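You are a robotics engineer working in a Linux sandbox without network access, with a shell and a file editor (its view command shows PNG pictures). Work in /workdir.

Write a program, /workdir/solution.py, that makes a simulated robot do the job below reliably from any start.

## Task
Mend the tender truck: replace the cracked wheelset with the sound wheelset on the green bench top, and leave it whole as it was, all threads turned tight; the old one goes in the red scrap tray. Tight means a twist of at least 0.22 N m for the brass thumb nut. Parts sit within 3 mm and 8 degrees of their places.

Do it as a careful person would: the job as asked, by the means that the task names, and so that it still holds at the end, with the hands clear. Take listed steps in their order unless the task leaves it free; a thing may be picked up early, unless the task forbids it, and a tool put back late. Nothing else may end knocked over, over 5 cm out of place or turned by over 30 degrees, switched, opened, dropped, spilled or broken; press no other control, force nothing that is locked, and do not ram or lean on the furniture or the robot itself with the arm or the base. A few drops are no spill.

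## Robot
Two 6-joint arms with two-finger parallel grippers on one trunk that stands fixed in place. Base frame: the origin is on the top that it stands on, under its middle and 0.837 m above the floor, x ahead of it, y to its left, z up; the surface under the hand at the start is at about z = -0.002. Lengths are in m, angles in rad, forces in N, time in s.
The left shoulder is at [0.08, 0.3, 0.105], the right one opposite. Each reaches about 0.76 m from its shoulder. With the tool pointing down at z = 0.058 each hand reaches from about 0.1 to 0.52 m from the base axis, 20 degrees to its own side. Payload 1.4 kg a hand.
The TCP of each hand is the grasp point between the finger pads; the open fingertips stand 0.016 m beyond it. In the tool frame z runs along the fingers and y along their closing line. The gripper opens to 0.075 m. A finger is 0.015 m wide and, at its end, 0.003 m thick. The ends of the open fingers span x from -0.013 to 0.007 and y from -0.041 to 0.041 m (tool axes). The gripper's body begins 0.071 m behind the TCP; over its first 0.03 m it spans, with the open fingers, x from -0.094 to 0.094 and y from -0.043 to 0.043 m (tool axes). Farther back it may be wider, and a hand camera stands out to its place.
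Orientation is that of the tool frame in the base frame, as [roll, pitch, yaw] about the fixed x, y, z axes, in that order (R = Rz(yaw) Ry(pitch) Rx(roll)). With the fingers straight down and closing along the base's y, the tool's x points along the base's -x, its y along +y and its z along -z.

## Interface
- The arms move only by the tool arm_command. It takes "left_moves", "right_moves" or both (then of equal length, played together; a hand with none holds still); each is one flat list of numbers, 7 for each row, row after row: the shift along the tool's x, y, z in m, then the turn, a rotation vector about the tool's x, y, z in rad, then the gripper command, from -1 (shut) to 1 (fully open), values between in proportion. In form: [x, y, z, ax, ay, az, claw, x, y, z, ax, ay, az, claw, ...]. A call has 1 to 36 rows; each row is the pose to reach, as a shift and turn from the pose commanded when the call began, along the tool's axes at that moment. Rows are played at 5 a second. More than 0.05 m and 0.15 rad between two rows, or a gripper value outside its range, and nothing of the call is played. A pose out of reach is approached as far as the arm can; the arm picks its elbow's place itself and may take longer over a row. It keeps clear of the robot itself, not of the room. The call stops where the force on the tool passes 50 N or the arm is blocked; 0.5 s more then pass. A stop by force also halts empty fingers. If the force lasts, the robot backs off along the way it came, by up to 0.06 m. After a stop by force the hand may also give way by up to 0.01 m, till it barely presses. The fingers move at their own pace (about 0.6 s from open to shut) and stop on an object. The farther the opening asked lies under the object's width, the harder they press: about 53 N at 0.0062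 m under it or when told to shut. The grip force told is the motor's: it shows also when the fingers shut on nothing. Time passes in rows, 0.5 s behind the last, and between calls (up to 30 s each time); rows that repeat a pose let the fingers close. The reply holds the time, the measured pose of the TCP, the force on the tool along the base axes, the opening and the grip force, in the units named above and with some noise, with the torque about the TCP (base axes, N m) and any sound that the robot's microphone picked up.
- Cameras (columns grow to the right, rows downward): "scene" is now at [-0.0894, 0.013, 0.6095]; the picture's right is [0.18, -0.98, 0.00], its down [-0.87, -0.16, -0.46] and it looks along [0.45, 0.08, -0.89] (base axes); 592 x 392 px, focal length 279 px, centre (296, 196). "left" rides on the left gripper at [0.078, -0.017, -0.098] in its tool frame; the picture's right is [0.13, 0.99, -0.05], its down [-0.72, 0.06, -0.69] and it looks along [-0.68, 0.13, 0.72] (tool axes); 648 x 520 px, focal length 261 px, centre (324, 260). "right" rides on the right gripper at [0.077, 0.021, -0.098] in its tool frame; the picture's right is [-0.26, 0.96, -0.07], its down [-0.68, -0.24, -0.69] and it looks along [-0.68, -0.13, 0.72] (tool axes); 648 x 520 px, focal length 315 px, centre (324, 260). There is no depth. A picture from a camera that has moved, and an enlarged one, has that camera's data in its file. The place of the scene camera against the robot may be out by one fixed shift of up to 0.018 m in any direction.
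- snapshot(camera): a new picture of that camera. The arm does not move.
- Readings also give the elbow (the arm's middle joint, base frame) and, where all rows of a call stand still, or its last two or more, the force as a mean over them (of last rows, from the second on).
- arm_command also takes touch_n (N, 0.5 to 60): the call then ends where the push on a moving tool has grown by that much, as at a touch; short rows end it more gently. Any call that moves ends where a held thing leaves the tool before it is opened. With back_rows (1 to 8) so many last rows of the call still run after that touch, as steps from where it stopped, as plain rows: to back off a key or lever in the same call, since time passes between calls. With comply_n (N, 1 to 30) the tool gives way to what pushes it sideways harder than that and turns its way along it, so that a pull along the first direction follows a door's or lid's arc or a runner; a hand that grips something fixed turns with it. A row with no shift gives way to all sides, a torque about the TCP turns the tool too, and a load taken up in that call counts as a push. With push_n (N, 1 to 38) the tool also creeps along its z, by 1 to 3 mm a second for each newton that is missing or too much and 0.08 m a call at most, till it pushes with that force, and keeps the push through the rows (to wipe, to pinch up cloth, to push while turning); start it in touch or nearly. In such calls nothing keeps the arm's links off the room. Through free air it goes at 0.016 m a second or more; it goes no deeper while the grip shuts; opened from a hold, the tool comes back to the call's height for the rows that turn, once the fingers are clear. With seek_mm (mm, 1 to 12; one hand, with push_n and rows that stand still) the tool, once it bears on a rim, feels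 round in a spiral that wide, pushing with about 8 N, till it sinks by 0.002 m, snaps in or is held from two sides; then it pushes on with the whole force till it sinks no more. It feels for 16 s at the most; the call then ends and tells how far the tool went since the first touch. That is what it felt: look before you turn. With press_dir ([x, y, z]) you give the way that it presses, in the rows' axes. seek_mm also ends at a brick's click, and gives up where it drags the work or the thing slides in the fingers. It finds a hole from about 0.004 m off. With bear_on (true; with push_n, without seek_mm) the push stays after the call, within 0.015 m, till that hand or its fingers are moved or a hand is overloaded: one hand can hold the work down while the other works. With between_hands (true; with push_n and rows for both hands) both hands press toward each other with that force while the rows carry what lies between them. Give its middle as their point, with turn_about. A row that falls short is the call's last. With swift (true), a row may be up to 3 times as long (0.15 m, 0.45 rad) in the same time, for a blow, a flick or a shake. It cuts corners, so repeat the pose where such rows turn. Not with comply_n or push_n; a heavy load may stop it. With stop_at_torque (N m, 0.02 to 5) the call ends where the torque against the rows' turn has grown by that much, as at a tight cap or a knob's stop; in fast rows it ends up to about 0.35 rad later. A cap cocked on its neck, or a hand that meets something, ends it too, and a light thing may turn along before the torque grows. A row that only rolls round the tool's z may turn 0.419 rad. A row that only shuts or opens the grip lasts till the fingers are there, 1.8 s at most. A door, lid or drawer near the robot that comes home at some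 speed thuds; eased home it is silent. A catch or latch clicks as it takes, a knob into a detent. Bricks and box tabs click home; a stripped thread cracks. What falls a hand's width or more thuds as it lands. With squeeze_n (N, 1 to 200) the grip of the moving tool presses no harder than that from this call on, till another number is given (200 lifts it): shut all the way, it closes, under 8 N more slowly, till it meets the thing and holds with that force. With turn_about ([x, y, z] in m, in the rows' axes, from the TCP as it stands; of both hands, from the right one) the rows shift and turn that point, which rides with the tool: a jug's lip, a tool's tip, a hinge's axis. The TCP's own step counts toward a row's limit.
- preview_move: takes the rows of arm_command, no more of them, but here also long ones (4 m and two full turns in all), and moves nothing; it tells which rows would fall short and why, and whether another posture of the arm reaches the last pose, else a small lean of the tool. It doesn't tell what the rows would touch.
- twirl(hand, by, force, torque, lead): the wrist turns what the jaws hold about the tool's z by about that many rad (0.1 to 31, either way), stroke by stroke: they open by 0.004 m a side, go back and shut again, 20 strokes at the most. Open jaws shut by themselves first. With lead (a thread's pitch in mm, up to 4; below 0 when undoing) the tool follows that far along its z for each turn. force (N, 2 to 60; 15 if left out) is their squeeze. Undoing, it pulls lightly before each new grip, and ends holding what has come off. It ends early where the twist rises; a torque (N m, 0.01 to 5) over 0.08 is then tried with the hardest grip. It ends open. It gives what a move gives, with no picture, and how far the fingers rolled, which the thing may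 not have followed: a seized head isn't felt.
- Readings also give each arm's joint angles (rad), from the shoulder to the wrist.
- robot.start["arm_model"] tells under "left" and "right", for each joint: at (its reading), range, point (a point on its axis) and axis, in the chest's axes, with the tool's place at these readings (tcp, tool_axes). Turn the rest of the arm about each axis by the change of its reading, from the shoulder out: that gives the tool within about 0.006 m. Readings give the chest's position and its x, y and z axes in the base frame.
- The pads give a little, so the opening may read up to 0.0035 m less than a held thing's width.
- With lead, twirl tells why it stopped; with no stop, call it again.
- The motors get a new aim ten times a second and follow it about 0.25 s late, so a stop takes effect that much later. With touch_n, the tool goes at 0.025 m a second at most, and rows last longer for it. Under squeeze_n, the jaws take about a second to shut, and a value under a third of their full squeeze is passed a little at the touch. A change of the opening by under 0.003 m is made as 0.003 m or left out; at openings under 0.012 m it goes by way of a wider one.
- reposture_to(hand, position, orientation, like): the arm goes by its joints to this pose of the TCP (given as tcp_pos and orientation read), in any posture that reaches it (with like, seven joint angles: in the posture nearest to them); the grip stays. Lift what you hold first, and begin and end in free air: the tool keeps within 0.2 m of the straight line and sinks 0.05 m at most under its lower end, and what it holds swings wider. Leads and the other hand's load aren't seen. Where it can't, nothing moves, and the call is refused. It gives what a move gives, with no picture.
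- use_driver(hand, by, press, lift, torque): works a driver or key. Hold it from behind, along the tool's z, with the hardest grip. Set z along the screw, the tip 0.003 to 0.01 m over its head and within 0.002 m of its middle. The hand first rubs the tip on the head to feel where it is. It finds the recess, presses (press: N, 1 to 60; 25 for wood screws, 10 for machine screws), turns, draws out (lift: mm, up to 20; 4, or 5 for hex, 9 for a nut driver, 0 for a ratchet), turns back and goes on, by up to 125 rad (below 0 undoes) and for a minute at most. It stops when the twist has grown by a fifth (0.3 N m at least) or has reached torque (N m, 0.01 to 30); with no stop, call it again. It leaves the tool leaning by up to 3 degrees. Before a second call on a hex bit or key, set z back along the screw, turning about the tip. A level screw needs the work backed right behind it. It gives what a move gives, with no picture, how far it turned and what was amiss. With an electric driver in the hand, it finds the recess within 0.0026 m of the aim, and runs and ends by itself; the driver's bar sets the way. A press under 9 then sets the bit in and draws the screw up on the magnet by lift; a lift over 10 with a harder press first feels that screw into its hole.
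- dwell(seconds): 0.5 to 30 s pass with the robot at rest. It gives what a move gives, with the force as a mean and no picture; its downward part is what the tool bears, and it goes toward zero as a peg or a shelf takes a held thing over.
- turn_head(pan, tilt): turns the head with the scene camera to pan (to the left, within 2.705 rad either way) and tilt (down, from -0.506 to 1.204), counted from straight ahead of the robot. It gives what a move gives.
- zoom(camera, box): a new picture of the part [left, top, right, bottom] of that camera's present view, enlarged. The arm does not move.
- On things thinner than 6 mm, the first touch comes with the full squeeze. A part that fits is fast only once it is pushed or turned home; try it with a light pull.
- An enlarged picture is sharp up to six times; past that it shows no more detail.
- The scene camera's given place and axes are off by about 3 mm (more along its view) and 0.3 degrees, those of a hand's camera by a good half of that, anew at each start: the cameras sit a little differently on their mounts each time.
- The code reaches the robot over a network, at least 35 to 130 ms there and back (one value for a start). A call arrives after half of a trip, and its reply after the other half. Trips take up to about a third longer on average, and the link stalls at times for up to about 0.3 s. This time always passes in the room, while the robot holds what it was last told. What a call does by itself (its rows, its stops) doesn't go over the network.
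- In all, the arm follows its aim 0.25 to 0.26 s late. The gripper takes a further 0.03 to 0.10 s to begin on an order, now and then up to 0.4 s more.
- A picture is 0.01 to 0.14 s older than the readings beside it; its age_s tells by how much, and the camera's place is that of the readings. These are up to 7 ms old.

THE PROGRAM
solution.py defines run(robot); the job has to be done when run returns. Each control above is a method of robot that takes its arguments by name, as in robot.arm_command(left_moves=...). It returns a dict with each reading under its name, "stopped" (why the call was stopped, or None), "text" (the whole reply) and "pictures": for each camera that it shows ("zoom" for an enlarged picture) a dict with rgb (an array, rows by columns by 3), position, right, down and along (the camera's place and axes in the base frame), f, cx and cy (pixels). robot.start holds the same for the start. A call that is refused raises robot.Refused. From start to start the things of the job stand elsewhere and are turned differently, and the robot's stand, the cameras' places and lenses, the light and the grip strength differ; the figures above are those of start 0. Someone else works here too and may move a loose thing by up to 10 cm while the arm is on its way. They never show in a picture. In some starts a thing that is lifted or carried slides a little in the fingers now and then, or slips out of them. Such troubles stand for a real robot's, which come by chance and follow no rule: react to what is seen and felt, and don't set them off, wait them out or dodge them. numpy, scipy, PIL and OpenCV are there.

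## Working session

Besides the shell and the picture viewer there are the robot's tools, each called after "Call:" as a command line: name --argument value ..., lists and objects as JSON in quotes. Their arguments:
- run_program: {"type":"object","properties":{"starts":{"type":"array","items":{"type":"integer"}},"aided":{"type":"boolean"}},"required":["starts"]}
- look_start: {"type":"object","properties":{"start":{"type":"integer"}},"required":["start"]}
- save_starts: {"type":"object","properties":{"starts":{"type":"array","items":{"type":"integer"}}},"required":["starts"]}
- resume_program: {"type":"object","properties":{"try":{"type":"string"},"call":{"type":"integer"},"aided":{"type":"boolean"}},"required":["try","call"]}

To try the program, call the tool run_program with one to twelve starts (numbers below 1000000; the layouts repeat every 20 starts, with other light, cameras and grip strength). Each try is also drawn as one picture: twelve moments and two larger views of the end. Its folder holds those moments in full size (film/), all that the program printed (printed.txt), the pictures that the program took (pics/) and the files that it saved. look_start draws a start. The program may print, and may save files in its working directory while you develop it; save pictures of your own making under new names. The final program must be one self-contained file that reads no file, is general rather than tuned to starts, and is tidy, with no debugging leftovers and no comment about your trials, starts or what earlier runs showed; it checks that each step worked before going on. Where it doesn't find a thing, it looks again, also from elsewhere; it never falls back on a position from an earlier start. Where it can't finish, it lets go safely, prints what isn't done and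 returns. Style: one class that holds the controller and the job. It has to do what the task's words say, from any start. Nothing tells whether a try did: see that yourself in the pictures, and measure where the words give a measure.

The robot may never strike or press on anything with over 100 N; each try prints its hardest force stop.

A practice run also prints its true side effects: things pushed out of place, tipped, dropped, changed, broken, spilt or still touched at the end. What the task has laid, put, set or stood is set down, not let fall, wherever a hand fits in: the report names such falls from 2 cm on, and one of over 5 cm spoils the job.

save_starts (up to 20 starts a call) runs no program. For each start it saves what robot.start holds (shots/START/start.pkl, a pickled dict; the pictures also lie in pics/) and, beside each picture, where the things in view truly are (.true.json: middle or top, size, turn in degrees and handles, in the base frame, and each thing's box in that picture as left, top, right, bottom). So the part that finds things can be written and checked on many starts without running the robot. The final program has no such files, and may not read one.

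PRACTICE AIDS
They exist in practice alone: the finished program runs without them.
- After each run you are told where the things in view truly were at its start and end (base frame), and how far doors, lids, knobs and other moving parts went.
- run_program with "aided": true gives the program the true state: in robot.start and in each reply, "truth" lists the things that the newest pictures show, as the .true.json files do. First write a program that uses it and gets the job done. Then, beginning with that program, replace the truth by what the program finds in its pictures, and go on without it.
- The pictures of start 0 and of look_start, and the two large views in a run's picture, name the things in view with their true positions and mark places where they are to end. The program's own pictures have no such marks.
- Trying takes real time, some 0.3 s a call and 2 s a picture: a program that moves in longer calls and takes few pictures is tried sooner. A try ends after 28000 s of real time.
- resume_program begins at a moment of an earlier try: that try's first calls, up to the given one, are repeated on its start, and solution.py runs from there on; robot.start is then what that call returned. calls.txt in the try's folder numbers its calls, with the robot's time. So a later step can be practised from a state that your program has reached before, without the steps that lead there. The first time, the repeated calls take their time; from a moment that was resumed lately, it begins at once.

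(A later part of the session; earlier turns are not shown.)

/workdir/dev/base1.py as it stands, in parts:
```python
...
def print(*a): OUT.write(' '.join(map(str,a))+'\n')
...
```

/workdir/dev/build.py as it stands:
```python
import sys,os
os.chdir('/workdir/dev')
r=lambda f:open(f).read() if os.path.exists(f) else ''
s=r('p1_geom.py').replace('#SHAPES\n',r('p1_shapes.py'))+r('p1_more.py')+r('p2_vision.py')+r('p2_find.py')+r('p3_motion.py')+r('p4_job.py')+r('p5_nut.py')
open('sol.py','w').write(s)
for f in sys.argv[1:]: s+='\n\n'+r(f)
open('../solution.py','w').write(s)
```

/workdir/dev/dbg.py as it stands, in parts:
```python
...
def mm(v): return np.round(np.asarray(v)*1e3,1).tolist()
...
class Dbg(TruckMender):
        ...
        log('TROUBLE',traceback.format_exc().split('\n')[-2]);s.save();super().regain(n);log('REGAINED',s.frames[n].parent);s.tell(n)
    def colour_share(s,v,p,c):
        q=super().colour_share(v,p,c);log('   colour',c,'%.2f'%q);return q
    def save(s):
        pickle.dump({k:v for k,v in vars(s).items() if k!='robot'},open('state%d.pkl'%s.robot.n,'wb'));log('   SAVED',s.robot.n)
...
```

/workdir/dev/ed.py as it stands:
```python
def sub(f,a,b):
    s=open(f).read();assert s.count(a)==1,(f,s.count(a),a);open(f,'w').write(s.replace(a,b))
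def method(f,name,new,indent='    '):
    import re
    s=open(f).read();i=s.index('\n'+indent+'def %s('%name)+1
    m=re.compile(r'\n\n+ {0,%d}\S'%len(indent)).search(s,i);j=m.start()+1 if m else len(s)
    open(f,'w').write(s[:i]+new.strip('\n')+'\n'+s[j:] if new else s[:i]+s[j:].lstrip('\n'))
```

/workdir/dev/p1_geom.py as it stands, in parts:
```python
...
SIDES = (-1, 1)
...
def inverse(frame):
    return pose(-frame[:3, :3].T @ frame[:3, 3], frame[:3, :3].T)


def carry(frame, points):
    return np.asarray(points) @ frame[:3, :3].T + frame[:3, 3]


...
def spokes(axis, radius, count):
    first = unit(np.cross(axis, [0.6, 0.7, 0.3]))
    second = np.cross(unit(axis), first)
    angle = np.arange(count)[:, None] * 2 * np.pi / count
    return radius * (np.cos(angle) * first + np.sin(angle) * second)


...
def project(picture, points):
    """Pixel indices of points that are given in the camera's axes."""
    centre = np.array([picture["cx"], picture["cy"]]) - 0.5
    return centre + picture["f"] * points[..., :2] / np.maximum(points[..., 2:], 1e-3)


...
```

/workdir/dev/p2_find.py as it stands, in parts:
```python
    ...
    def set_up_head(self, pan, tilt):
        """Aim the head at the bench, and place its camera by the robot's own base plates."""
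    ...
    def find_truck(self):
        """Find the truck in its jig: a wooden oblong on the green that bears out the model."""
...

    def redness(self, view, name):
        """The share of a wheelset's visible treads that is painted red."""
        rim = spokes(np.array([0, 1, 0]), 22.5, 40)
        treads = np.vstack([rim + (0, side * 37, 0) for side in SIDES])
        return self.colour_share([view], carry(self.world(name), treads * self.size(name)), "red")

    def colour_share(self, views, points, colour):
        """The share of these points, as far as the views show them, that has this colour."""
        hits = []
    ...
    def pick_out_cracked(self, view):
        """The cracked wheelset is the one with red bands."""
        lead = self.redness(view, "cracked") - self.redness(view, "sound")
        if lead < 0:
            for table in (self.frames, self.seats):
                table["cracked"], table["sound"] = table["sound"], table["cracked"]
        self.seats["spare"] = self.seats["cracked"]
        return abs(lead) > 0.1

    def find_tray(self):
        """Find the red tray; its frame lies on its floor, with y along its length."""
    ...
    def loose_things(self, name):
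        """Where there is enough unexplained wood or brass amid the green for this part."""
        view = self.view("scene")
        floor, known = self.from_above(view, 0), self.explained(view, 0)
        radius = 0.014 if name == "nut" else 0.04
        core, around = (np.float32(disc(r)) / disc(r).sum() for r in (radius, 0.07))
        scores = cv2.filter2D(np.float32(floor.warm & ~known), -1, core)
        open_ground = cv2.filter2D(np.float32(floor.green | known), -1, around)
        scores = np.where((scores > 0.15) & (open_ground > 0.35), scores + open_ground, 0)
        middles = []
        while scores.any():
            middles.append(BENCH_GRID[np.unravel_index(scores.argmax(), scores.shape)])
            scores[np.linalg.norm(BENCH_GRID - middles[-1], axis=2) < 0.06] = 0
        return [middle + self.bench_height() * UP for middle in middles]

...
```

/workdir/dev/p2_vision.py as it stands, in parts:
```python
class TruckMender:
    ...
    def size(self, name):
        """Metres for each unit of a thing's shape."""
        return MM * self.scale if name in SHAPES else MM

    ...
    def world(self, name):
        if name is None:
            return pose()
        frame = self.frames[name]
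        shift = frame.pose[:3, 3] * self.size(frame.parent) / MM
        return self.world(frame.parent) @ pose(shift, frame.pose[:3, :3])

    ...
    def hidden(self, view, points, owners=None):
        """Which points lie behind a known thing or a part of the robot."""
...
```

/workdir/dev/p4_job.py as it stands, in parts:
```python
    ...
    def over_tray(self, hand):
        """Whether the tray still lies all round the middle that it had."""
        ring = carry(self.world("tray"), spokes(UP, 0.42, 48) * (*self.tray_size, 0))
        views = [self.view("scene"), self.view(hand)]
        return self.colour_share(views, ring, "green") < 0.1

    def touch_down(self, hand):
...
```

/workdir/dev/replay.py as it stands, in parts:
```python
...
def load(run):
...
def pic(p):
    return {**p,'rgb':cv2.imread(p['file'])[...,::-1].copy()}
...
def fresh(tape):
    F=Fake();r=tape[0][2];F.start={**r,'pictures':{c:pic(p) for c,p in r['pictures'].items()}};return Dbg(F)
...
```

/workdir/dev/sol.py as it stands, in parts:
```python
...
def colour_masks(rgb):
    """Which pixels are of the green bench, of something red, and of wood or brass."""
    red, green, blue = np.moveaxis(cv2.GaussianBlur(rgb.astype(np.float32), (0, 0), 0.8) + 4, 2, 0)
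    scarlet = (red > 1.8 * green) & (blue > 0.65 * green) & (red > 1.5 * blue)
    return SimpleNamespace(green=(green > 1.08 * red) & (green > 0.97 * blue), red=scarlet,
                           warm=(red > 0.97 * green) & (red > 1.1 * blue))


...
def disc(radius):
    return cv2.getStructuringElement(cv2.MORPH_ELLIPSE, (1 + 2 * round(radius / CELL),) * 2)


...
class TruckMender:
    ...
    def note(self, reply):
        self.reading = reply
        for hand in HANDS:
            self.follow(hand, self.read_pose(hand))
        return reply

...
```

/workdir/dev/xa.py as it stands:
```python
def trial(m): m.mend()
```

View /workdir/dev/a.png

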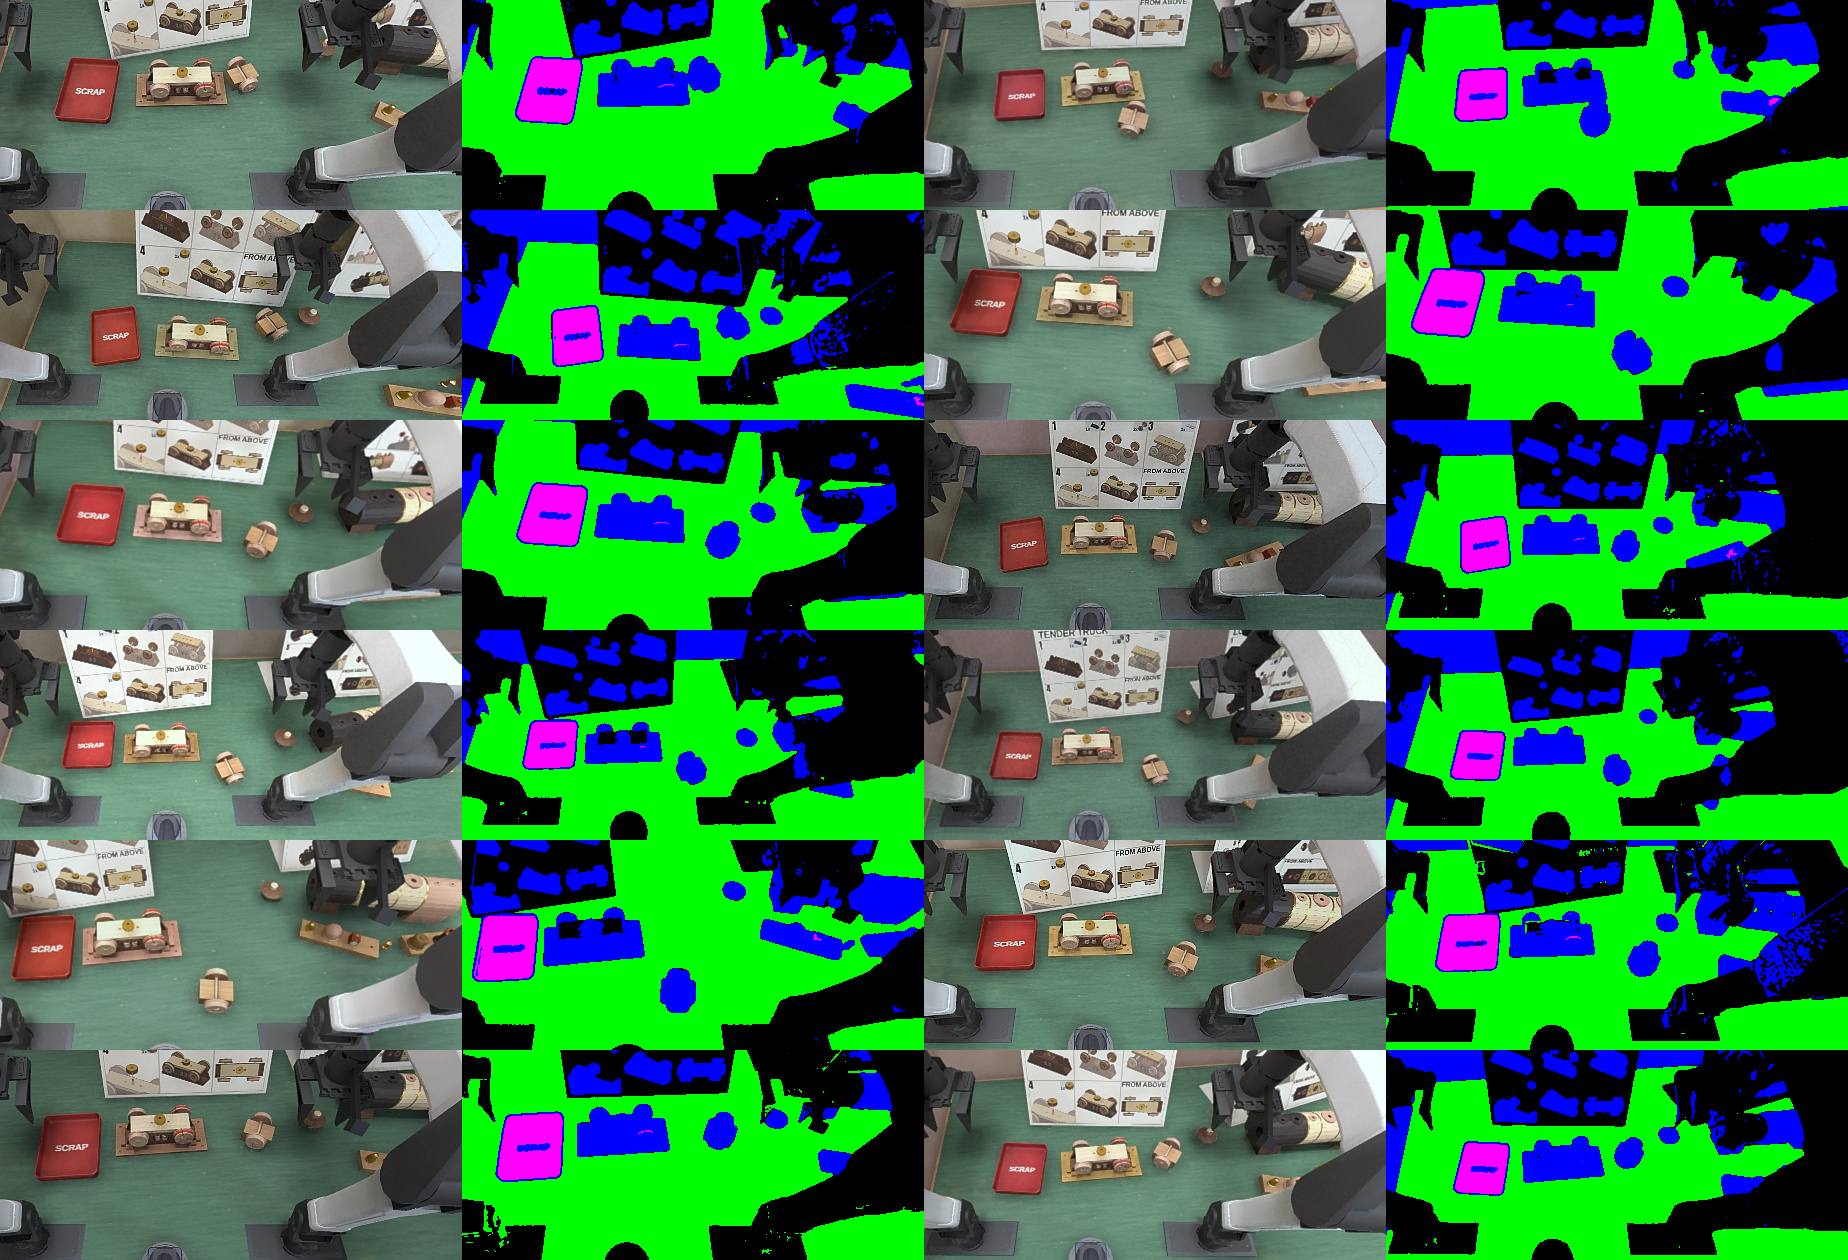

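```bash
cd /workdir/dev; python3 - <<'E'
from ed import *
method('p2_find.py','redness','''
    def redness(self, view, name):
        """How red the reddest quarter of a wheelset's visible treads is."""
        rim = spokes(np.array([0, 1, 0]), 22.5, 40)
        treads = np.vstack([rim + (0, side * 37, 0) for side in SIDES])
        seen = view.image[self.pixels_of(view, carry(self.world(name), treads * self.size(name)))] + 4
        return np.percentile([1, *seen[:, 0] / seen[:, 1]], 75)
''')
method('p2_find.py','colour_share','''
    def pixels_of(self, view, points):
        """The rows and columns at which the view shows these points, as far as it does."""
        local = carry(inverse(self.world(view.eye)), points[~self.hidden(view, points)])
        pixels = np.round(project(view.picture, local)).astype(int)[:, ::-1]
        return tuple(pixels[((pixels >= 0) & (pixels < view.image.shape[:2])).all(1)].T)
''')
sub('p4_job.py','''        views = [self.view("scene"), self.view(hand)]
        return self.colour_share(views, ring, "green") < 0.1
''','''        green = np.hstack([colour_masks(view.image).green[self.pixels_of(view, ring)]
                           for view in (self.view("scene"), self.view(hand))])
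        return green.sum() <= 0.1 * len(green)
''')
sub('p2_find.py','''        scores = cv2.filter2D(np.float32(floor.warm & ~known), -1, core)
        open_ground = cv2.filter2D(np.float32(floor.green | known), -1, around)
        scores = np.where((scores > 0.15) & (open_ground > 0.35), scores + open_ground, 0)
''','''        known |= cv2.dilate(np.uint8(floor.red), disc(0.012)) > 0
        scores = cv2.filter2D(np.float32(floor.warm & ~known), -1, core)
        open_ground = cv2.filter2D(np.float32(floor.green), -1, around)
        scores = np.where((scores > 0.25) & (open_ground > 0.2), scores, 0)
''')
E
python3 build.py dbg.py xa.py
cat > t10.py <<'E'
exec(open('/workdir/dev/replay.py').read())
Dbg.DRAW=False
log=lambda *a:None
for s in (2,6,13,0,3,4,5,7,8,10,11):
    T=load('016_start%d'%s);m=fresh(T);m.note(T[2][2])
    seq=iter([6,6,7,8,9,10,11,12,10])
    def nxt(**k):
        r=T[next(seq)][2];return {'pictures':{c:pic(p) for c,p in r['pictures'].items()}}
    m.robot.zoom=m.robot.snapshot=nxt;m.robot.turn_head=lambda **k:T[5][2]
    m.set_up_head(0,1.1);ok=m.find_truck();m.find_tray();near=m.world('cracked')[:3,3]
    L=sorted(m.loose_things('spare'),key=lambda p:np.linalg.norm(p-near))
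    tr=[t['centre'] for t in T[12][2]['truth'] if t['name']=='sound wheelset' and t['centre'][2]<.038][0]
    v=m.view('scene',near,.2)
    d=[np.linalg.norm((p-tr)[:2]) for p in L];t=[t for t in T[12][2]['truth'] if 'tray' in t['name']][1];print(s,ok,len(L),np.argmin(d),mm(min(d)),'tray',mm(m.tray_size),t['size'],mm(m.world('tray')[:3,3]-t['centre']),'%.2f %.2f'%(m.redness(v,'cracked'),m.redness(v,'sound')))
E
OMP_NUM_THREADS=1 python3 t10.py
```

```text
2 True 11 2 19.3 tray [142.8, 199.8] [0.138, 0.19, 0.028] [4.2, 2.7, -10.8] 2.73 1.15
6 True 15 1 13.5 tray [132.2, 160.8] [0.131, 0.153, 0.028] [2.7, 2.0, -8.5] 2.67 1.15
13 True 17 3 23.0 tray [141.2, 188.6] [0.141, 0.181, 0.028] [2.5, 1.7, -10.2] 2.92 1.16
0 True 12 2 13.6 tray [149.0, 198.3] [0.142, 0.189, 0.028] [5.1, 3.3, -10.7] 2.73 1.15
3 True 15 2 14.2 tray [159.0, 190.8] [0.155, 0.184, 0.027] [-0.8, 0.7, -4.1] 3.32 1.19
4 True 16 1 16.2 tray [135.9, 168.5] [0.136, 0.164, 0.022] [0.8, 1.3, -7.7] 2.78 1.17
5 True 14 2 14.1 tray [155.0, 167.5] [0.149, 0.164, 0.023] [3.2, 3.5, -9.9] 3.06 1.17
7 True 15 2 10.4 tray [140.0, 162.5] [0.14, 0.159, 0.026] [1.2, 1.0, -6.9] 2.71 1.15
8 True 12 2 10.7 tray [129.5, 172.2] [0.126, 0.163, 0.022] [3.3, 2.1, -9.2] 2.74 1.15
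10 True 13 3 15.8 tray [162.2, 208.2] [0.156, 0.198, 0.027] [4.8, 4.4, -11.5] 2.88 1.18
11 True 13 1 19.7 tray [132.1, 161.3] [0.131, 0.157, 0.024] [0.4, 0.4, -5.8] 3.09 1.18
```

```bash
cd /workdir/dev; python3 - <<'E'
from ed import *
sub('p2_find.py','abs(lead) > 0.1','abs(lead) > 0.5')
sub('dbg.py','''    def colour_share(s,v,p,c):
        q=super().colour_share(v,p,c);log('   colour',c,'%.2f'%q);return q
''','')
E
python3 build.py dbg.py xa.py
```

```text
(no output)
```

Call:
run_program --starts '[2,6,7,8,9,10,12,13,14,15,16,18]' --aided true

```text
start 2: the program ran to its end; ended at 580 s after 359 calls; force stops 0; side effects: tt nut is still touched; picture: runs/017_start2/film.png
truly, at the start (base frame, m): sound wheelset middle [0.332, 0.019, 0.051], turned -89.0 degrees; sound wheelset middle [0.362, -0.201, 0.028], turned -69.0 degrees; maple keeper plate middle [0.334, -0.037, 0.061], turned -89.0 degrees; brass thumb nut middle [0.334, -0.037, 0.073], turned -89.0 degrees; cracked wheelset middle [0.335, -0.093, 0.051], turned -89.0 degrees; red scrap tray top [0.327, 0.206, 0.003], turned -94.0 degrees; notched wheelset holder middle [0.362, -0.201, 0.016], turned -69.0 degrees; red scrap tray middle [0.327, 0.206, 0.012], turned -94.0 degrees; round smokebox front middle [0.459, -0.445, 0.025], turned -113.0 degrees; walnut tender truck middle [0.334, -0.037, 0.041], turned -89.0 degrees; brass bell middle [0.252, -0.549, 0.028], turned -125.0 degrees; tender truck leaflet middle [0.571, -0.025, 0.153], turned -78.0 degrees; tall oak dome middle [0.222, -0.593, 0.032], turned -125.0 degrees; long dowel-hole holder middle [0.208, -0.612, 0.008], turned -125.0 degrees; red headlamp middle [0.191, -0.636, 0.027], turned -35.0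 degrees; locomotive boiler leaflet middle [0.614, -0.681, 0.153], turned -85.0 degrees
truly, at the end (base frame, m): sound wheelset middle [0.337, 0.018, 0.051], turned -89.0 degrees; sound wheelset middle [0.336, -0.093, 0.051], turned 92.0 degrees; maple keeper plate middle [0.334, -0.038, 0.061], turned -89.0 degrees; brass thumb nut middle [0.336, -0.055, 0.092], turned -18.0 degrees; cracked wheelset middle [0.336, 0.204, 0.029], turned -64.0 degrees; red scrap tray top [0.327, 0.206, 0.003], turned -94.0 degrees; walnut tender truck middle [0.334, -0.038, 0.041], turned -89.0 degrees; notched wheelset holder middle [0.362, -0.201, 0.016], turned -69.0 degrees; red scrap tray middle [0.327, 0.206, 0.012], turned -94.0 degrees; tender truck leaflet middle [0.571, -0.025, 0.153], turned -78.0 degrees
Looking again: the nut is not where it was.
Looking again: the nut is not where it was.
Looking again: the nut is not where it was.
Looking again: the nut is not where it was.
Looking again: the nut is not where it was.
Looking again: the nut is not where it was.
Looking again: the nut is not where it was.
Looking again: the nut is not where it was.
EXC RuntimeError: there is no getting on with the nut

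start 6: the program ran to its end; ended at 695 s after 450 calls; force stops 0; side effects: none; picture: runs/017_start6/film.png
truly, at the start (base frame, m): sound wheelset middle [0.336, 0.025, 0.045], turned -85.0 degrees; sound wheelset middle [0.23, -0.105, 0.024], turned 71.0 degrees; maple keeper plate middle [0.341, -0.028, 0.055], turned -85.0 degrees; brass thumb nut middle [0.341, -0.028, 0.067], turned -85.0 degrees; cracked wheelset middle [0.346, -0.081, 0.045], turned -85.0 degrees; red scrap tray top [0.314, 0.196, -0.001], turned -86.0 degrees; round smokebox front middle [0.392, -0.37, 0.019], turned -38.0 degrees; red scrap tray middle [0.314, 0.196, 0.009], turned -86.0 degrees; brass bell middle [0.294, -0.48, 0.023], turned -99.0 degrees; notched wheelset holder middle [0.229, -0.105, 0.012], turned -109.0 degrees; walnut tender truck middle [0.341, -0.028, 0.036], turned -85.0 degrees; tender truck leaflet middle [0.588, -0.063, 0.122], turned -88.0 degrees; long dowel-hole holder middle [0.283, -0.551, 0.004], turned -99.0 degrees; red headlamp middle [0.278, -0.579, 0.022], turned -9.0 degrees; banded locomotive boiler middle [0.447, -0.621, 0.054], turned -81.0 degrees; locomotive boiler leaflet middle [0.678, -0.647, 0.122], turned -84.0 degrees
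truly, at the end (base frame, m): sound wheelset middle [0.335, 0.025, 0.045], turned -85.0 degrees; sound wheelset middle [0.346, -0.081, 0.045], turned 95.0 degrees; maple keeper plate middle [0.341, -0.028, 0.055], turned -85.0 degrees; brass thumb nut middle [0.341, -0.028, 0.067], turned 60.0 degrees; cracked wheelset middle [0.317, 0.193, 0.024], turned -85.0 degrees; round smokebox front middle [0.392, -0.37, 0.019], turned -38.0 degrees; red scrap tray middle [0.315, 0.196, 0.009], turned -86.0 degrees; brass bell middle [0.294, -0.48, 0.023], turned -99.0 degrees; tall oak dome middle [0.286, -0.529, 0.027], turned -99.0 degrees; notched wheelset holder middle [0.23, -0.105, 0.012], turned -109.0 degrees; long dowel-hole holder middle [0.283, -0.551, 0.004], turned -99.0 degrees; red headlamp middle [0.278, -0.579, 0.022], turned -9.0 degrees; walnut tender truck middle [0.341, -0.028, 0.036], turned -85.0 degrees; banded locomotive boiler middle [0.447, -0.621, 0.054], turned -81.0 degrees; tender truck leaflet middle [0.588, -0.063, 0.122], turned -88.0 degrees
The truck is mended.

start 7: the program ran to its end; ended at 661 s after 458 calls; force stops 0; side effects: none; picture: runs/017_start7/film.png
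truly, at the start (base frame, m): sound wheelset middle [0.251, 0.06, 0.043], turned -88.0 degrees; sound wheelset middle [0.174, -0.194, 0.022], turned 105.0 degrees; maple keeper plate middle [0.253, 0.007, 0.052], turned -88.0 degrees; brass thumb nut middle [0.253, 0.007, 0.064], turned -88.0 degrees; cracked wheelset middle [0.255, -0.045, 0.043], turned -88.0 degrees; red scrap tray top [0.23, 0.224, -0.002], turned -91.0 degrees; round smokebox front middle [0.373, -0.326, 0.017], turned -102.0 degrees; red scrap tray middle [0.23, 0.224, 0.007], turned -91.0 degrees; tender truck leaflet middle [0.472, -0.045, 0.116], turned -83.0 degrees; notched wheelset holder middle [0.174, -0.194, 0.01], turned -75.0 degrees; locomotive boiler leaflet middle [0.506, -0.594, 0.116], turned -77.0 degrees; red headlamp middle [0.17, -0.505, 0.019], turned 56.0 degrees; tall oak dome middle [0.13, -0.474, 0.025], turned -38.0 degrees; long dowel-hole holder middle [0.147, -0.488, 0.002], turned -38.0 degrees; walnut tender truck middle [0.253, 0.007, 0.034], turned -88.0 degrees; banded locomotive boiler middle [0.305, -0.621, 0.049], turned -93.0 degrees
truly, at the end (base frame, m): sound wheelset middle [0.25, 0.059, 0.043], turned -88.0 degrees; sound wheelset middle [0.254, -0.045, 0.043], turned 92.0 degrees; maple keeper plate middle [0.252, 0.008, 0.052], turned -88.0 degrees; brass thumb nut middle [0.253, 0.007, 0.064], turned -156.0 degrees; cracked wheelset middle [0.232, 0.235, 0.022], turned -92.0 degrees; red scrap tray top [0.23, 0.224, -0.002], turned -91.0 degrees; round smokebox front middle [0.373, -0.326, 0.017], turned -102.0 degrees; red scrap tray middle [0.23, 0.224, 0.007], turned -91.0 degrees; notched wheelset holder middle [0.174, -0.194, 0.01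], turned -75.0 degrees; red headlamp middle [0.17, -0.505, 0.019], turned 56.0 degrees; long dowel-hole holder middle [0.147, -0.488, 0.002], turned -38.0 degrees; banded locomotive boiler middle [0.305, -0.621, 0.049], turned -93.0 degrees; walnut tender truck middle [0.253, 0.007, 0.034], turned -88.0 degrees; tender truck leaflet middle [0.472, -0.045, 0.116], turned -83.0 degrees; locomotive boiler leaflet middle [0.506, -0.594, 0.116], turned -77.0 degrees
The truck is mended.

start 8: the program ran to its end; ended at 481 s after 330 calls; force stops 0; side effects: none; picture: runs/017_start8/film.png
truly, at the start (base frame, m): sound wheelset middle [0.29, 0.134, 0.049], turned -84.0 degrees; sound wheelset middle [0.163, -0.105, 0.027], turned 85.0 degrees; maple keeper plate middle [0.295, 0.081, 0.058], turned -84.0 degrees; brass thumb nut middle [0.295, 0.081, 0.07], turned -84.0 degrees; cracked wheelset middle [0.301, 0.028, 0.049], turned -84.0 degrees; red scrap tray top [0.279, 0.277, 0.002], turned -87.0 degrees; round smokebox front middle [0.439, -0.269, 0.019], turned -134.0 degrees; brass bell middle [0.326, -0.338, 0.022], turned -110.0 degrees; tender truck leaflet middle [0.489, 0.224, 0.11], turned -79.0 degrees; tall oak dome middle [0.309, -0.385, 0.026], turned -110.0 degrees; long dowel-hole holder middle [0.301, -0.405, 0.006], turned -110.0 degrees; red scrap tray middle [0.279, 0.277, 0.01], turned -87.0 degrees; red headlamp middle [0.291, -0.432, 0.021], turned -20.0 degrees; banded locomotive boiler middle [0.406, -0.509, 0.048], turned -97.0 degrees; walnut tender truck middle [0.295, 0.081, 0.04], turned -84.0 degrees; locomotive boiler leaflet middle [0.626, -0.481, 0.11], turned -84.0 degrees
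truly, at the end (base frame, m): sound wheelset middle [0.287, 0.134, 0.049], turned -84.0 degrees; sound wheelset middle [0.301, 0.028, 0.049], turned 96.0 degrees; maple keeper plate middle [0.144, 0.116, 0.003], turned -112.0 degrees; brass thumb nut middle [0.175, 0.041, 0.006], turned -151.0 degrees; cracked wheelset middle [0.279, 0.286, 0.027], turned -56.0 degrees; brass bell middle [0.326, -0.338, 0.022], turned -110.0 degrees; tall oak dome middle [0.309, -0.385, 0.026], turned -110.0 degrees; red scrap tray middle [0.279, 0.277, 0.01], turned -87.0 degrees; red headlamp middle [0.291, -0.432, 0.021], turned -20.0 degrees; long dowel-hole holder middle [0.301, -0.405, 0.006], turned -110.0 degrees; round smokebox front middle [0.439, -0.269, 0.019], turned -134.0 degrees; tender truck leaflet middle [0.489, 0.224, 0.11], turned -79.0 degrees; banded locomotive boiler middle [0.406, -0.509, 0.048], turned -97.0 degrees; notched wheelset holder middle [0.163, -0.105, 0.015], turned -95.0 degrees; walnut tender truck middle [0.295, 0.081, 0.04], turned -84.0 degrees; short dowel-hole holder middle [0.29, -0.627, 0.006], turned -84.0 degrees
Looking again: the keeper has slipped out of the fingers.
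EXC RuntimeError: the keeper is nowhere to be seen

start 9: the program ran to its end; ended at 443 s after 300 calls; force stops 0; side effects: none; picture: runs/017_start9/film.png
truly, at the start (base frame, m): sound wheelset middle [0.302, 0.056, 0.05], turned -88.0 degrees; sound wheelset middle [0.228, -0.247, 0.027], turned -119.0 degrees; maple keeper plate middle [0.304, 0.0, 0.06], turned -88.0 degrees; brass thumb nut middle [0.304, 0.0, 0.072], turned -88.0 degrees; cracked wheelset middle [0.306, -0.055, 0.05], turned -88.0 degrees; red scrap tray top [0.291, 0.232, 0.002], turned -88.0 degrees; round smokebox front middle [0.351, -0.336, 0.023], turned -131.0 degrees; red scrap tray middle [0.291, 0.232, 0.012], turned -88.0 degrees; notched wheelset holder middle [0.228, -0.248, 0.015], turned -119.0 degrees; brass bell middle [0.215, -0.481, 0.028], turned -108.0 degrees; banded locomotive boiler middle [0.346, -0.598, 0.062], turned -98.0 degrees; tall oak dome middle [0.198, -0.533, 0.033], turned -108.0 degrees; walnut tender truck middle [0.304, 0.0, 0.04], turned -88.0 degrees; tender truck leaflet middle [0.537, 0.005, 0.139], turned -79.0 degrees; locomotive boiler leaflet middle [0.588, -0.589, 0.139], turned -89.0 degrees; long dowel-hole holder middle [0.19, -0.556, 0.007], turned -108.0 degrees
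truly, at the end (base frame, m): sound wheelset middle [0.302, 0.055, 0.05], turned -88.0 degrees; sound wheelset middle [0.306, -0.056, 0.05], turned -88.0 degrees; maple keeper plate middle [0.289, -0.007, 0.08], turned -87.0 degrees; brass thumb nut middle [0.18, -0.002, 0.005], turned 20.0 degrees; cracked wheelset middle [0.297, 0.231, 0.028], turned -59.0 degrees; round smokebox front middle [0.351, -0.336, 0.023], turned -131.0 degrees; notched wheelset holder middle [0.228, -0.247, 0.015], turned -119.0 degrees; red scrap tray middle [0.292, 0.232, 0.012], turned -88.0 degrees; brass bell middle [0.215, -0.481, 0.028], turned -108.0 degrees; tall oak dome middle [0.198, -0.533, 0.033], turned -108.0 degrees; long dowel-hole holder middle [0.19, -0.556, 0.007], turned -108.0 degrees; banded locomotive boiler middle [0.346, -0.598, 0.062], turned -98.0 degrees; walnut tender truck middle [0.305, 0.0, 0.04], turned -88.0 degrees; tender truck leaflet middle [0.537, 0.005, 0.139], turned -79.0 degrees; locomotive boiler leaflet middle [0.588, -0.589, 0.139], turned -89.0 degrees
Looking again: the keeper has slipped out of the fingers.
EXC RuntimeError: the keeper is nowhere to be seen

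start 10: the program ran to its end; ended at 650 s after 442 calls; force stops 0; side effects: none; picture: runs/017_start10/film.png
truly, at the start (base frame, m): sound wheelset middle [0.345, 0.072, 0.055], turned -86.0 degrees; sound wheelset middle [0.352, -0.251, 0.031], turned -112.0 degrees; maple keeper plate middle [0.35, 0.014, 0.065], turned -86.0 degrees; brass thumb nut middle [0.35, 0.014, 0.078], turned -86.0 degrees; cracked wheelset middle [0.354, -0.044, 0.055], turned -86.0 degrees; red scrap tray top [0.315, 0.256, 0.004], turned -86.0 degrees; notched wheelset holder middle [0.351, -0.252, 0.018], turned -112.0 degrees; red scrap tray middle [0.315, 0.256, 0.013], turned -86.0 degrees; round smokebox front middle [0.398, -0.414, 0.024], turned -32.0 degrees; brass bell middle [0.268, -0.529, 0.028], turned -100.0 degrees; walnut tender truck middle [0.35, 0.014, 0.045], turned -86.0 degrees; tender truck leaflet middle [0.611, -0.057, 0.138], turned -88.0 degrees; tall oak dome middle [0.258, -0.585, 0.033], turned -100.0 degrees; long dowel-hole holder middle [0.254, -0.609, 0.009], turned -100.0 degrees; red headlamp middle [0.248, -0.641, 0.027], turned -10.0 degrees; banded locomotive boiler middle [0.452, -0.689, 0.059], turned -92.0 degrees
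truly, at the end (base frame, m): sound wheelset middle [0.346, 0.071, 0.055], turned -86.0 degrees; sound wheelset middle [0.354, -0.044, 0.055], turned -86.0 degrees; maple keeper plate middle [0.35, 0.013, 0.065], turned -86.0 degrees; brass thumb nut middle [0.35, 0.013, 0.078], turned -41.0 degrees; cracked wheelset middle [0.321, 0.257, 0.031], turned -56.0 degrees; red scrap tray middle [0.315, 0.256, 0.013], turned -86.0 degrees; notched wheelset holder middle [0.352, -0.251, 0.018], turned -112.0 degrees; round smokebox front middle [0.398, -0.414, 0.024], turned -32.0 degrees; brass bell middle [0.268, -0.529, 0.028], turned -100.0 degrees; tall oak dome middle [0.258, -0.585, 0.033], turned -100.0 degrees; long dowel-hole holder middle [0.254, -0.609, 0.009], turned -100.0 degrees; walnut tender truck middle [0.35, 0.013, 0.045], turned -86.0 degrees; red headlamp middle [0.248, -0.641, 0.027], turned -10.0 degrees; tender truck leaflet middle [0.611, -0.057, 0.138], turned -88.0 degrees; banded locomotive boiler middle [0.452, -0.689, 0.059], turned -92.0 degrees
The truck is mended.

start 12: the program ran to its end; ended at 732 s after 491 calls; force stops 0; side effects: none; picture: runs/017_start12/film.png
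truly, at the start (base frame, m): sound wheelset middle [0.313, 0.075, 0.047], turned -88.0 degrees; sound wheelset middle [0.361, -0.212, 0.023], turned 100.0 degrees; maple keeper plate middle [0.315, 0.018, 0.057], turned -88.0 degrees; brass thumb nut middle [0.315, 0.018, 0.07], turned -88.0 degrees; cracked wheelset middle [0.318, -0.04, 0.047], turned -88.0 degrees; red scrap tray top [0.303, 0.245, -0.004], turned -88.0 degrees; notched wheelset holder middle [0.361, -0.213, 0.01], turned -80.0 degrees; round smokebox front middle [0.442, -0.395, 0.016], turned -140.0 degrees; red scrap tray middle [0.303, 0.245, 0.005], turned -88.0 degrees; tender truck leaflet middle [0.543, 0.053, 0.13], turned -85.0 degrees; tall oak dome middle [0.227, -0.512, 0.023], turned -105.0 degrees; walnut tender truck middle [0.315, 0.018, 0.037], turned -88.0 degrees; long dowel-hole holder middle [0.221, -0.536, 0.001], turned -105.0 degrees; banded locomotive boiler middle [0.393, -0.622, 0.048], turned -76.0 degrees; red headlamp middle [0.213, -0.567, 0.018], turned -15.0 degrees; locomotive boiler leaflet middle [0.653, -0.653, 0.13], turned -88.0 degrees
truly, at the end (base frame, m): sound wheelset middle [0.312, 0.075, 0.047], turned -88.0 degrees; sound wheelset middle [0.316, -0.041, 0.047], turned 93.0 degrees; maple keeper plate middle [0.315, 0.018, 0.057], turned -88.0 degrees; brass thumb nut middle [0.315, 0.017, 0.07], turned -15.0 degrees; cracked wheelset middle [0.3, 0.255, 0.023], turned -58.0 degrees; red scrap tray top [0.303, 0.245, -0.004], turned -88.0 degrees; red scrap tray middle [0.303, 0.245, 0.005], turned -88.0 degrees; brass bell middle [0.242, -0.457, 0.019], turned -105.0 degrees; notched wheelset holder middle [0.361, -0.213, 0.01], turned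 -80.0 degrees; tall oak dome middle [0.227, -0.512, 0.023], turned -105.0 degrees; round smokebox front middle [0.442, -0.395, 0.016], turned -140.0 degrees; long dowel-hole holder middle [0.221, -0.536, 0.001], turned -105.0 degrees; red headlamp middle [0.213, -0.567, 0.018], turned -15.0 degrees; walnut tender truck middle [0.315, 0.017, 0.037], turned -88.0 degrees; banded locomotive boiler middle [0.393, -0.622, 0.048], turned -76.0 degrees; tender truck leaflet middle [0.543, 0.053, 0.13], turned -85.0 degrees
The truck is mended.

start 13: the program ran to its end; ended at 687 s after 464 calls; force stops 0; side effects: none; picture: runs/017_start13/film.png
truly, at the start (base frame, m): sound wheelset middle [0.207, -0.032, 0.051], turned -93.0 degrees; sound wheelset middle [0.253, -0.319, 0.028], turned -63.0 degrees; maple keeper plate middle [0.204, -0.09, 0.062], turned -93.0 degrees; brass thumb nut middle [0.204, -0.09, 0.075], turned -93.0 degrees; cracked wheelset middle [0.2, -0.148, 0.051], turned -93.0 degrees; red scrap tray top [0.223, 0.16, 0.001], turned -81.0 degrees; notched wheelset holder middle [0.254, -0.319, 0.015], turned -63.0 degrees; round smokebox front middle [0.285, -0.446, 0.023], turned -85.0 degrees; tender truck leaflet middle [0.464, -0.151, 0.154], turned -96.0 degrees; red scrap tray middle [0.223, 0.16, 0.011], turned -81.0 degrees; walnut tender truck middle [0.204, -0.09, 0.041], turned -93.0 degrees; brass bell middle [0.038, -0.618, 0.028], turned -99.0 degrees
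truly, at the end (base frame, m): sound wheelset middle [0.206, -0.032, 0.051], turned -94.0 degrees; sound wheelset middle [0.199, -0.148, 0.051], turned 86.0 degrees; maple keeper plate middle [0.204, -0.09, 0.062], turned -94.0 degrees; brass thumb nut middle [0.204, -0.09, 0.075], turned -128.0 degrees; cracked wheelset middle [0.23, 0.154, 0.028], turned -51.0 degrees; red scrap tray top [0.223, 0.16, 0.001], turned -81.0 degrees; notched wheelset holder middle [0.253, -0.318, 0.015], turned -63.0 degrees; round smokebox front middle [0.285, -0.446, 0.023], turned -85.0 degrees; red scrap tray middle [0.223, 0.16, 0.011], turned -81.0 degrees; tender truck leaflet middle [0.464, -0.151, 0.154], turned -96.0 degrees; walnut tender truck middle [0.204, -0.09, 0.041], turned -94.0 degrees; brass bell middle [0.038, -0.618, 0.028], turned -99.0 degrees
The truck is mended.

start 14: the program ran to its end; ended at 725 s after 482 calls; force stops 0; side effects: none; picture: runs/017_start14/film.png
truly, at the start (base frame, m): sound wheelset middle [0.353, 0.058, 0.051], turned -95.0 degrees; sound wheelset middle [0.24, -0.174, 0.028], turned -60.0 degrees; maple keeper plate middle [0.348, 0.001, 0.061], turned -95.0 degrees; brass thumb nut middle [0.348, 0.001, 0.074], turned -95.0 degrees; cracked wheelset middle [0.342, -0.056, 0.051], turned -95.0 degrees; red scrap tray top [0.381, 0.236, 0.002], turned -103.0 degrees; red scrap tray middle [0.381, 0.236, 0.012], turned -103.0 degrees; round smokebox front middle [0.395, -0.454, 0.024], turned -78.0 degrees; notched wheelset holder middle [0.24, -0.175, 0.015], turned -60.0 degrees; brass bell middle [0.287, -0.469, 0.028], turned -124.0 degrees; tender truck leaflet middle [0.597, 0.11, 0.136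], turned -104.0 degrees; tall oak dome middle [0.255, -0.518, 0.033], turned -124.0 degrees; long dowel-hole holder middle [0.241, -0.539, 0.007], turned -124.0 degrees; walnut tender truck middle [0.348, 0.001, 0.041], turned -95.0 degrees; red headlamp middle [0.222, -0.566, 0.027], turned -34.0 degrees; banded locomotive boiler middle [0.317, -0.708, 0.062], turned -111.0 degrees
truly, at the end (base frame, m): sound wheelset middle [0.353, 0.057, 0.051], turned -96.0 degrees; sound wheelset middle [0.342, -0.056, 0.051], turned -95.0 degrees; maple keeper plate middle [0.348, 0.001, 0.061], turned -96.0 degrees; brass thumb nut middle [0.348, 0.001, 0.074], turned 73.0 degrees; cracked wheelset middle [0.389, 0.237, 0.029], turned -73.0 degrees; brass bell middle [0.287, -0.469, 0.028], turned -124.0 degrees; notched wheelset holder middle [0.24, -0.175, 0.015], turned -60.0 degrees; red scrap tray middle [0.381, 0.236, 0.012], turned -103.0 degrees; round smokebox front middle [0.395, -0.454, 0.024], turned -78.0 degrees; tall oak dome middle [0.255, -0.518, 0.033], turned -124.0 degrees; long dowel-hole holder middle [0.241, -0.539, 0.007], turned -124.0 degrees; red headlamp middle [0.222, -0.566, 0.027], turned -34.0 degrees; walnut tender truck middle [0.348, 0.001, 0.041], turned -96.0 degrees; tender truck leaflet middle [0.597, 0.11, 0.136], turned -104.0 degrees; banded locomotive boiler middle [0.317, -0.708, 0.062], turned -111.0 degrees
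The truck is mended.

start 15: the program ran to its end; ended at 720 s after 516 calls; force stops 0; side effects: none; picture: runs/017_start15/film.png
truly, at the start (base frame, m): sound wheelset middle [0.247, 0.075, 0.043], turned -91.0 degrees; sound wheelset middle [0.291, -0.199, 0.022], turned 93.0 degrees; maple keeper plate middle [0.247, 0.022, 0.052], turned -91.0 degrees; brass thumb nut middle [0.247, 0.022, 0.064], turned -91.0 degrees; cracked wheelset middle [0.246, -0.03, 0.043], turned -91.0 degrees; red scrap tray top [0.237, 0.249, -0.003], turned -87.0 degrees; round smokebox front middle [0.366, -0.337, 0.016], turned -35.0 degrees; notched wheelset holder middle [0.291, -0.199, 0.01], turned -87.0 degrees; red scrap tray middle [0.237, 0.249, 0.005], turned -87.0 degrees; tender truck leaflet middle [0.483, 0.049, 0.114], turned -90.0 degrees; walnut tender truck middle [0.247, 0.022, 0.034], turned -91.0 degrees; banded locomotive boiler middle [0.267, -0.548, 0.049], turned -90.0 degrees; brass bell middle [0.127, -0.428, 0.02], turned -104.0 degrees; locomotive boiler leaflet middle [0.518, -0.595, 0.114], turned -91.0 degrees; tall oak dome middle [0.115, -0.477, 0.024], turned -104.0 degrees; long dowel-hole holder middle [0.11, -0.498, 0.002], turned -104.0 degrees
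truly, at the end (base frame, m): sound wheelset middle [0.247, 0.075, 0.043], turned -90.0 degrees; sound wheelset middle [0.247, -0.03, 0.043], turned 90.0 degrees; maple keeper plate middle [0.247, 0.022, 0.052], turned 90.0 degrees; brass thumb nut middle [0.247, 0.022, 0.064], turned -52.0 degrees; cracked wheelset middle [0.238, 0.247, 0.022], turned -87.0 degrees; red scrap tray top [0.237, 0.249, -0.003], turned -87.0 degrees; red scrap tray middle [0.237, 0.249, 0.005], turned -87.0 degrees; round smokebox front middle [0.366, -0.337, 0.016], turned -35.0 degrees; notched wheelset holder middle [0.291, -0.199, 0.01], turned -87.0 degrees; brass bell middle [0.127, -0.428, 0.02], turned -104.0 degrees; tall oak dome middle [0.115, -0.477, 0.024], turned -104.0 degrees; banded locomotive boiler middle [0.267, -0.548, 0.049], turned -90.0 degrees; long dowel-hole holder middle [0.11, -0.498, 0.002], turned -104.0 degrees; red headlamp middle [0.103, -0.525, 0.019], turned -14.0 degrees; walnut tender truck middle [0.247, 0.022, 0.034], turned -90.0 degrees; tender truck leaflet middle [0.483, 0.049, 0.114], turned -90.0 degrees
Looking again: the fingers missed the keeper.
The truck is mended.

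start 16: the program ran to its end; ended at 305 s after 192 calls; force stops 0; side effects: none; picture: runs/017_start16/film.png
truly, at the start (base frame, m): sound wheelset middle [0.279, 0.011, 0.05], turned -86.0 degrees; sound wheelset middle [0.164, -0.164, 0.027], turned -50.0 degrees; maple keeper plate middle [0.284, -0.046, 0.06], turned -86.0 degrees; brass thumb nut middle [0.284, -0.046, 0.072], turned -86.0 degrees; cracked wheelset middle [0.288, -0.103, 0.05], turned -86.0 degrees; red scrap tray top [0.235, 0.198, 0.0], turned -77.0 degrees; round smokebox front middle [0.367, -0.396, 0.02], turned -36.0 degrees; red scrap tray middle [0.235, 0.198, 0.008], turned -77.0 degrees; notched wheelset holder middle [0.164, -0.164, 0.014], turned -50.0 degrees; walnut tender truck middle [0.284, -0.046, 0.04], turned -86.0 degrees; tender truck leaflet middle [0.528, 0.025, 0.139], turned -86.0 degrees; brass bell middle [0.226, -0.562, 0.023], turned -113.0 degrees; tall oak dome middle [0.203, -0.613, 0.028], turned -113.0 degrees; long dowel-hole holder middle [0.193, -0.636, 0.005], turned -113.0 degrees; red headlamp middle [0.181, -0.665, 0.022], turned -24.0 degrees; banded locomotive boiler middle [0.4, -0.728, 0.053], turned -102.0 degrees
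truly, at the end (base frame, m): sound wheelset middle [0.278, 0.01, 0.05], turned -86.0 degrees; sound wheelset middle [0.164, -0.164, 0.027], turned -50.0 degrees; maple keeper plate middle [0.303, -0.167, 0.036], turned -82.0 degrees; brass thumb nut middle [0.162, -0.03, 0.004], turned 25.0 degrees; cracked wheelset middle [0.29, -0.104, 0.05], turned -86.0 degrees; red scrap tray top [0.235, 0.198, 0.0], turned -77.0 degrees; round smokebox front middle [0.367, -0.396, 0.02], turned -36.0 degrees; red scrap tray middle [0.235, 0.198, 0.008], turned -77.0 degrees; notched wheelset holder middle [0.164, -0.164, 0.014], turned -50.0 degrees; brass bell middle [0.226, -0.562, 0.023], turned -113.0 degrees; walnut tender truck middle [0.283, -0.047, 0.04], turned -86.0 degrees; tall oak dome middle [0.203, -0.613, 0.028], turned -113.0 degrees; long dowel-hole holder middle [0.193, -0.636, 0.005], turned -113.0 degrees; red headlamp middle [0.181, -0.665, 0.022], turned -24.0 degrees; tender truck leaflet middle [0.528, 0.025, 0.139], turned -86.0 degrees; banded locomotive boiler middle [0.4, -0.728, 0.053], turned -102.0 degrees
Looking again: the keeper has slipped out of the fingers.
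EXC RuntimeError: the keeper is nowhere to be seen

start 18: the program ran to its end; ended at 788 s after 508 calls; force stops 0; side effects: none; picture: runs/017_start18/film.png
truly, at the start (base frame, m): sound wheelset middle [0.334, 0.063, 0.053], turned -84.0 degrees; sound wheelset middle [0.265, -0.187, 0.029], turned -56.0 degrees; maple keeper plate middle [0.341, 0.006, 0.063], turned -84.0 degrees; brass thumb nut middle [0.341, 0.006, 0.076], turned -84.0 degrees; cracked wheelset middle [0.347, -0.052, 0.053], turned -84.0 degrees; red scrap tray top [0.309, 0.253, 0.002], turned -88.0 degrees; red scrap tray middle [0.309, 0.253, 0.012], turned -88.0 degrees; round smokebox front middle [0.484, -0.383, 0.022], turned -33.0 degrees; notched wheelset holder middle [0.265, -0.188, 0.016], turned -56.0 degrees; tender truck leaflet middle [0.585, 0.088, 0.131], turned -71.0 degrees; tall oak dome middle [0.26, -0.525, 0.03], turned -68.0 degrees; long dowel-hole holder middle [0.27, -0.549, 0.007], turned -68.0 degrees; walnut tender truck middle [0.341, 0.006, 0.043], turned -84.0 degrees; red headlamp middle [0.282, -0.579, 0.025], turned 22.0 degrees; banded locomotive boiler middle [0.484, -0.641, 0.056], turned -86.0 degrees
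truly, at the end (base frame, m): sound wheelset middle [0.335, 0.063, 0.052], turned -83.0 degrees; sound wheelset middle [0.348, -0.051, 0.052], turned 96.0 degrees; maple keeper plate middle [0.341, 0.006, 0.063], turned -84.0 degrees; brass thumb nut middle [0.341, 0.006, 0.076], turned -13.0 degrees; cracked wheelset middle [0.324, 0.253, 0.03], turned -58.0 degrees; red scrap tray middle [0.309, 0.253, 0.012], turned -88.0 degrees; notched wheelset holder middle [0.265, -0.188, 0.016], turned -56.0 degrees; brass bell middle [0.239, -0.471, 0.026], turned -68.0 degrees; tall oak dome middle [0.26, -0.525, 0.03], turned -68.0 degrees; round smokebox front middle [0.484, -0.383, 0.022], turned -33.0 degrees; long dowel-hole holder middle [0.27, -0.549, 0.007], turned -68.0 degrees; red headlamp middle [0.282, -0.579, 0.025], turned 22.0 degrees; walnut tender truck middle [0.341, 0.006, 0.043], turned -84.0 degrees; tender truck leaflet middle [0.585, 0.088, 0.131], turned -71.0 degrees; banded locomotive boiler middle [0.484, -0.641, 0.056], turned -86.0 degrees
Looking again: the nut is not where it was.
The truck is mended.
```

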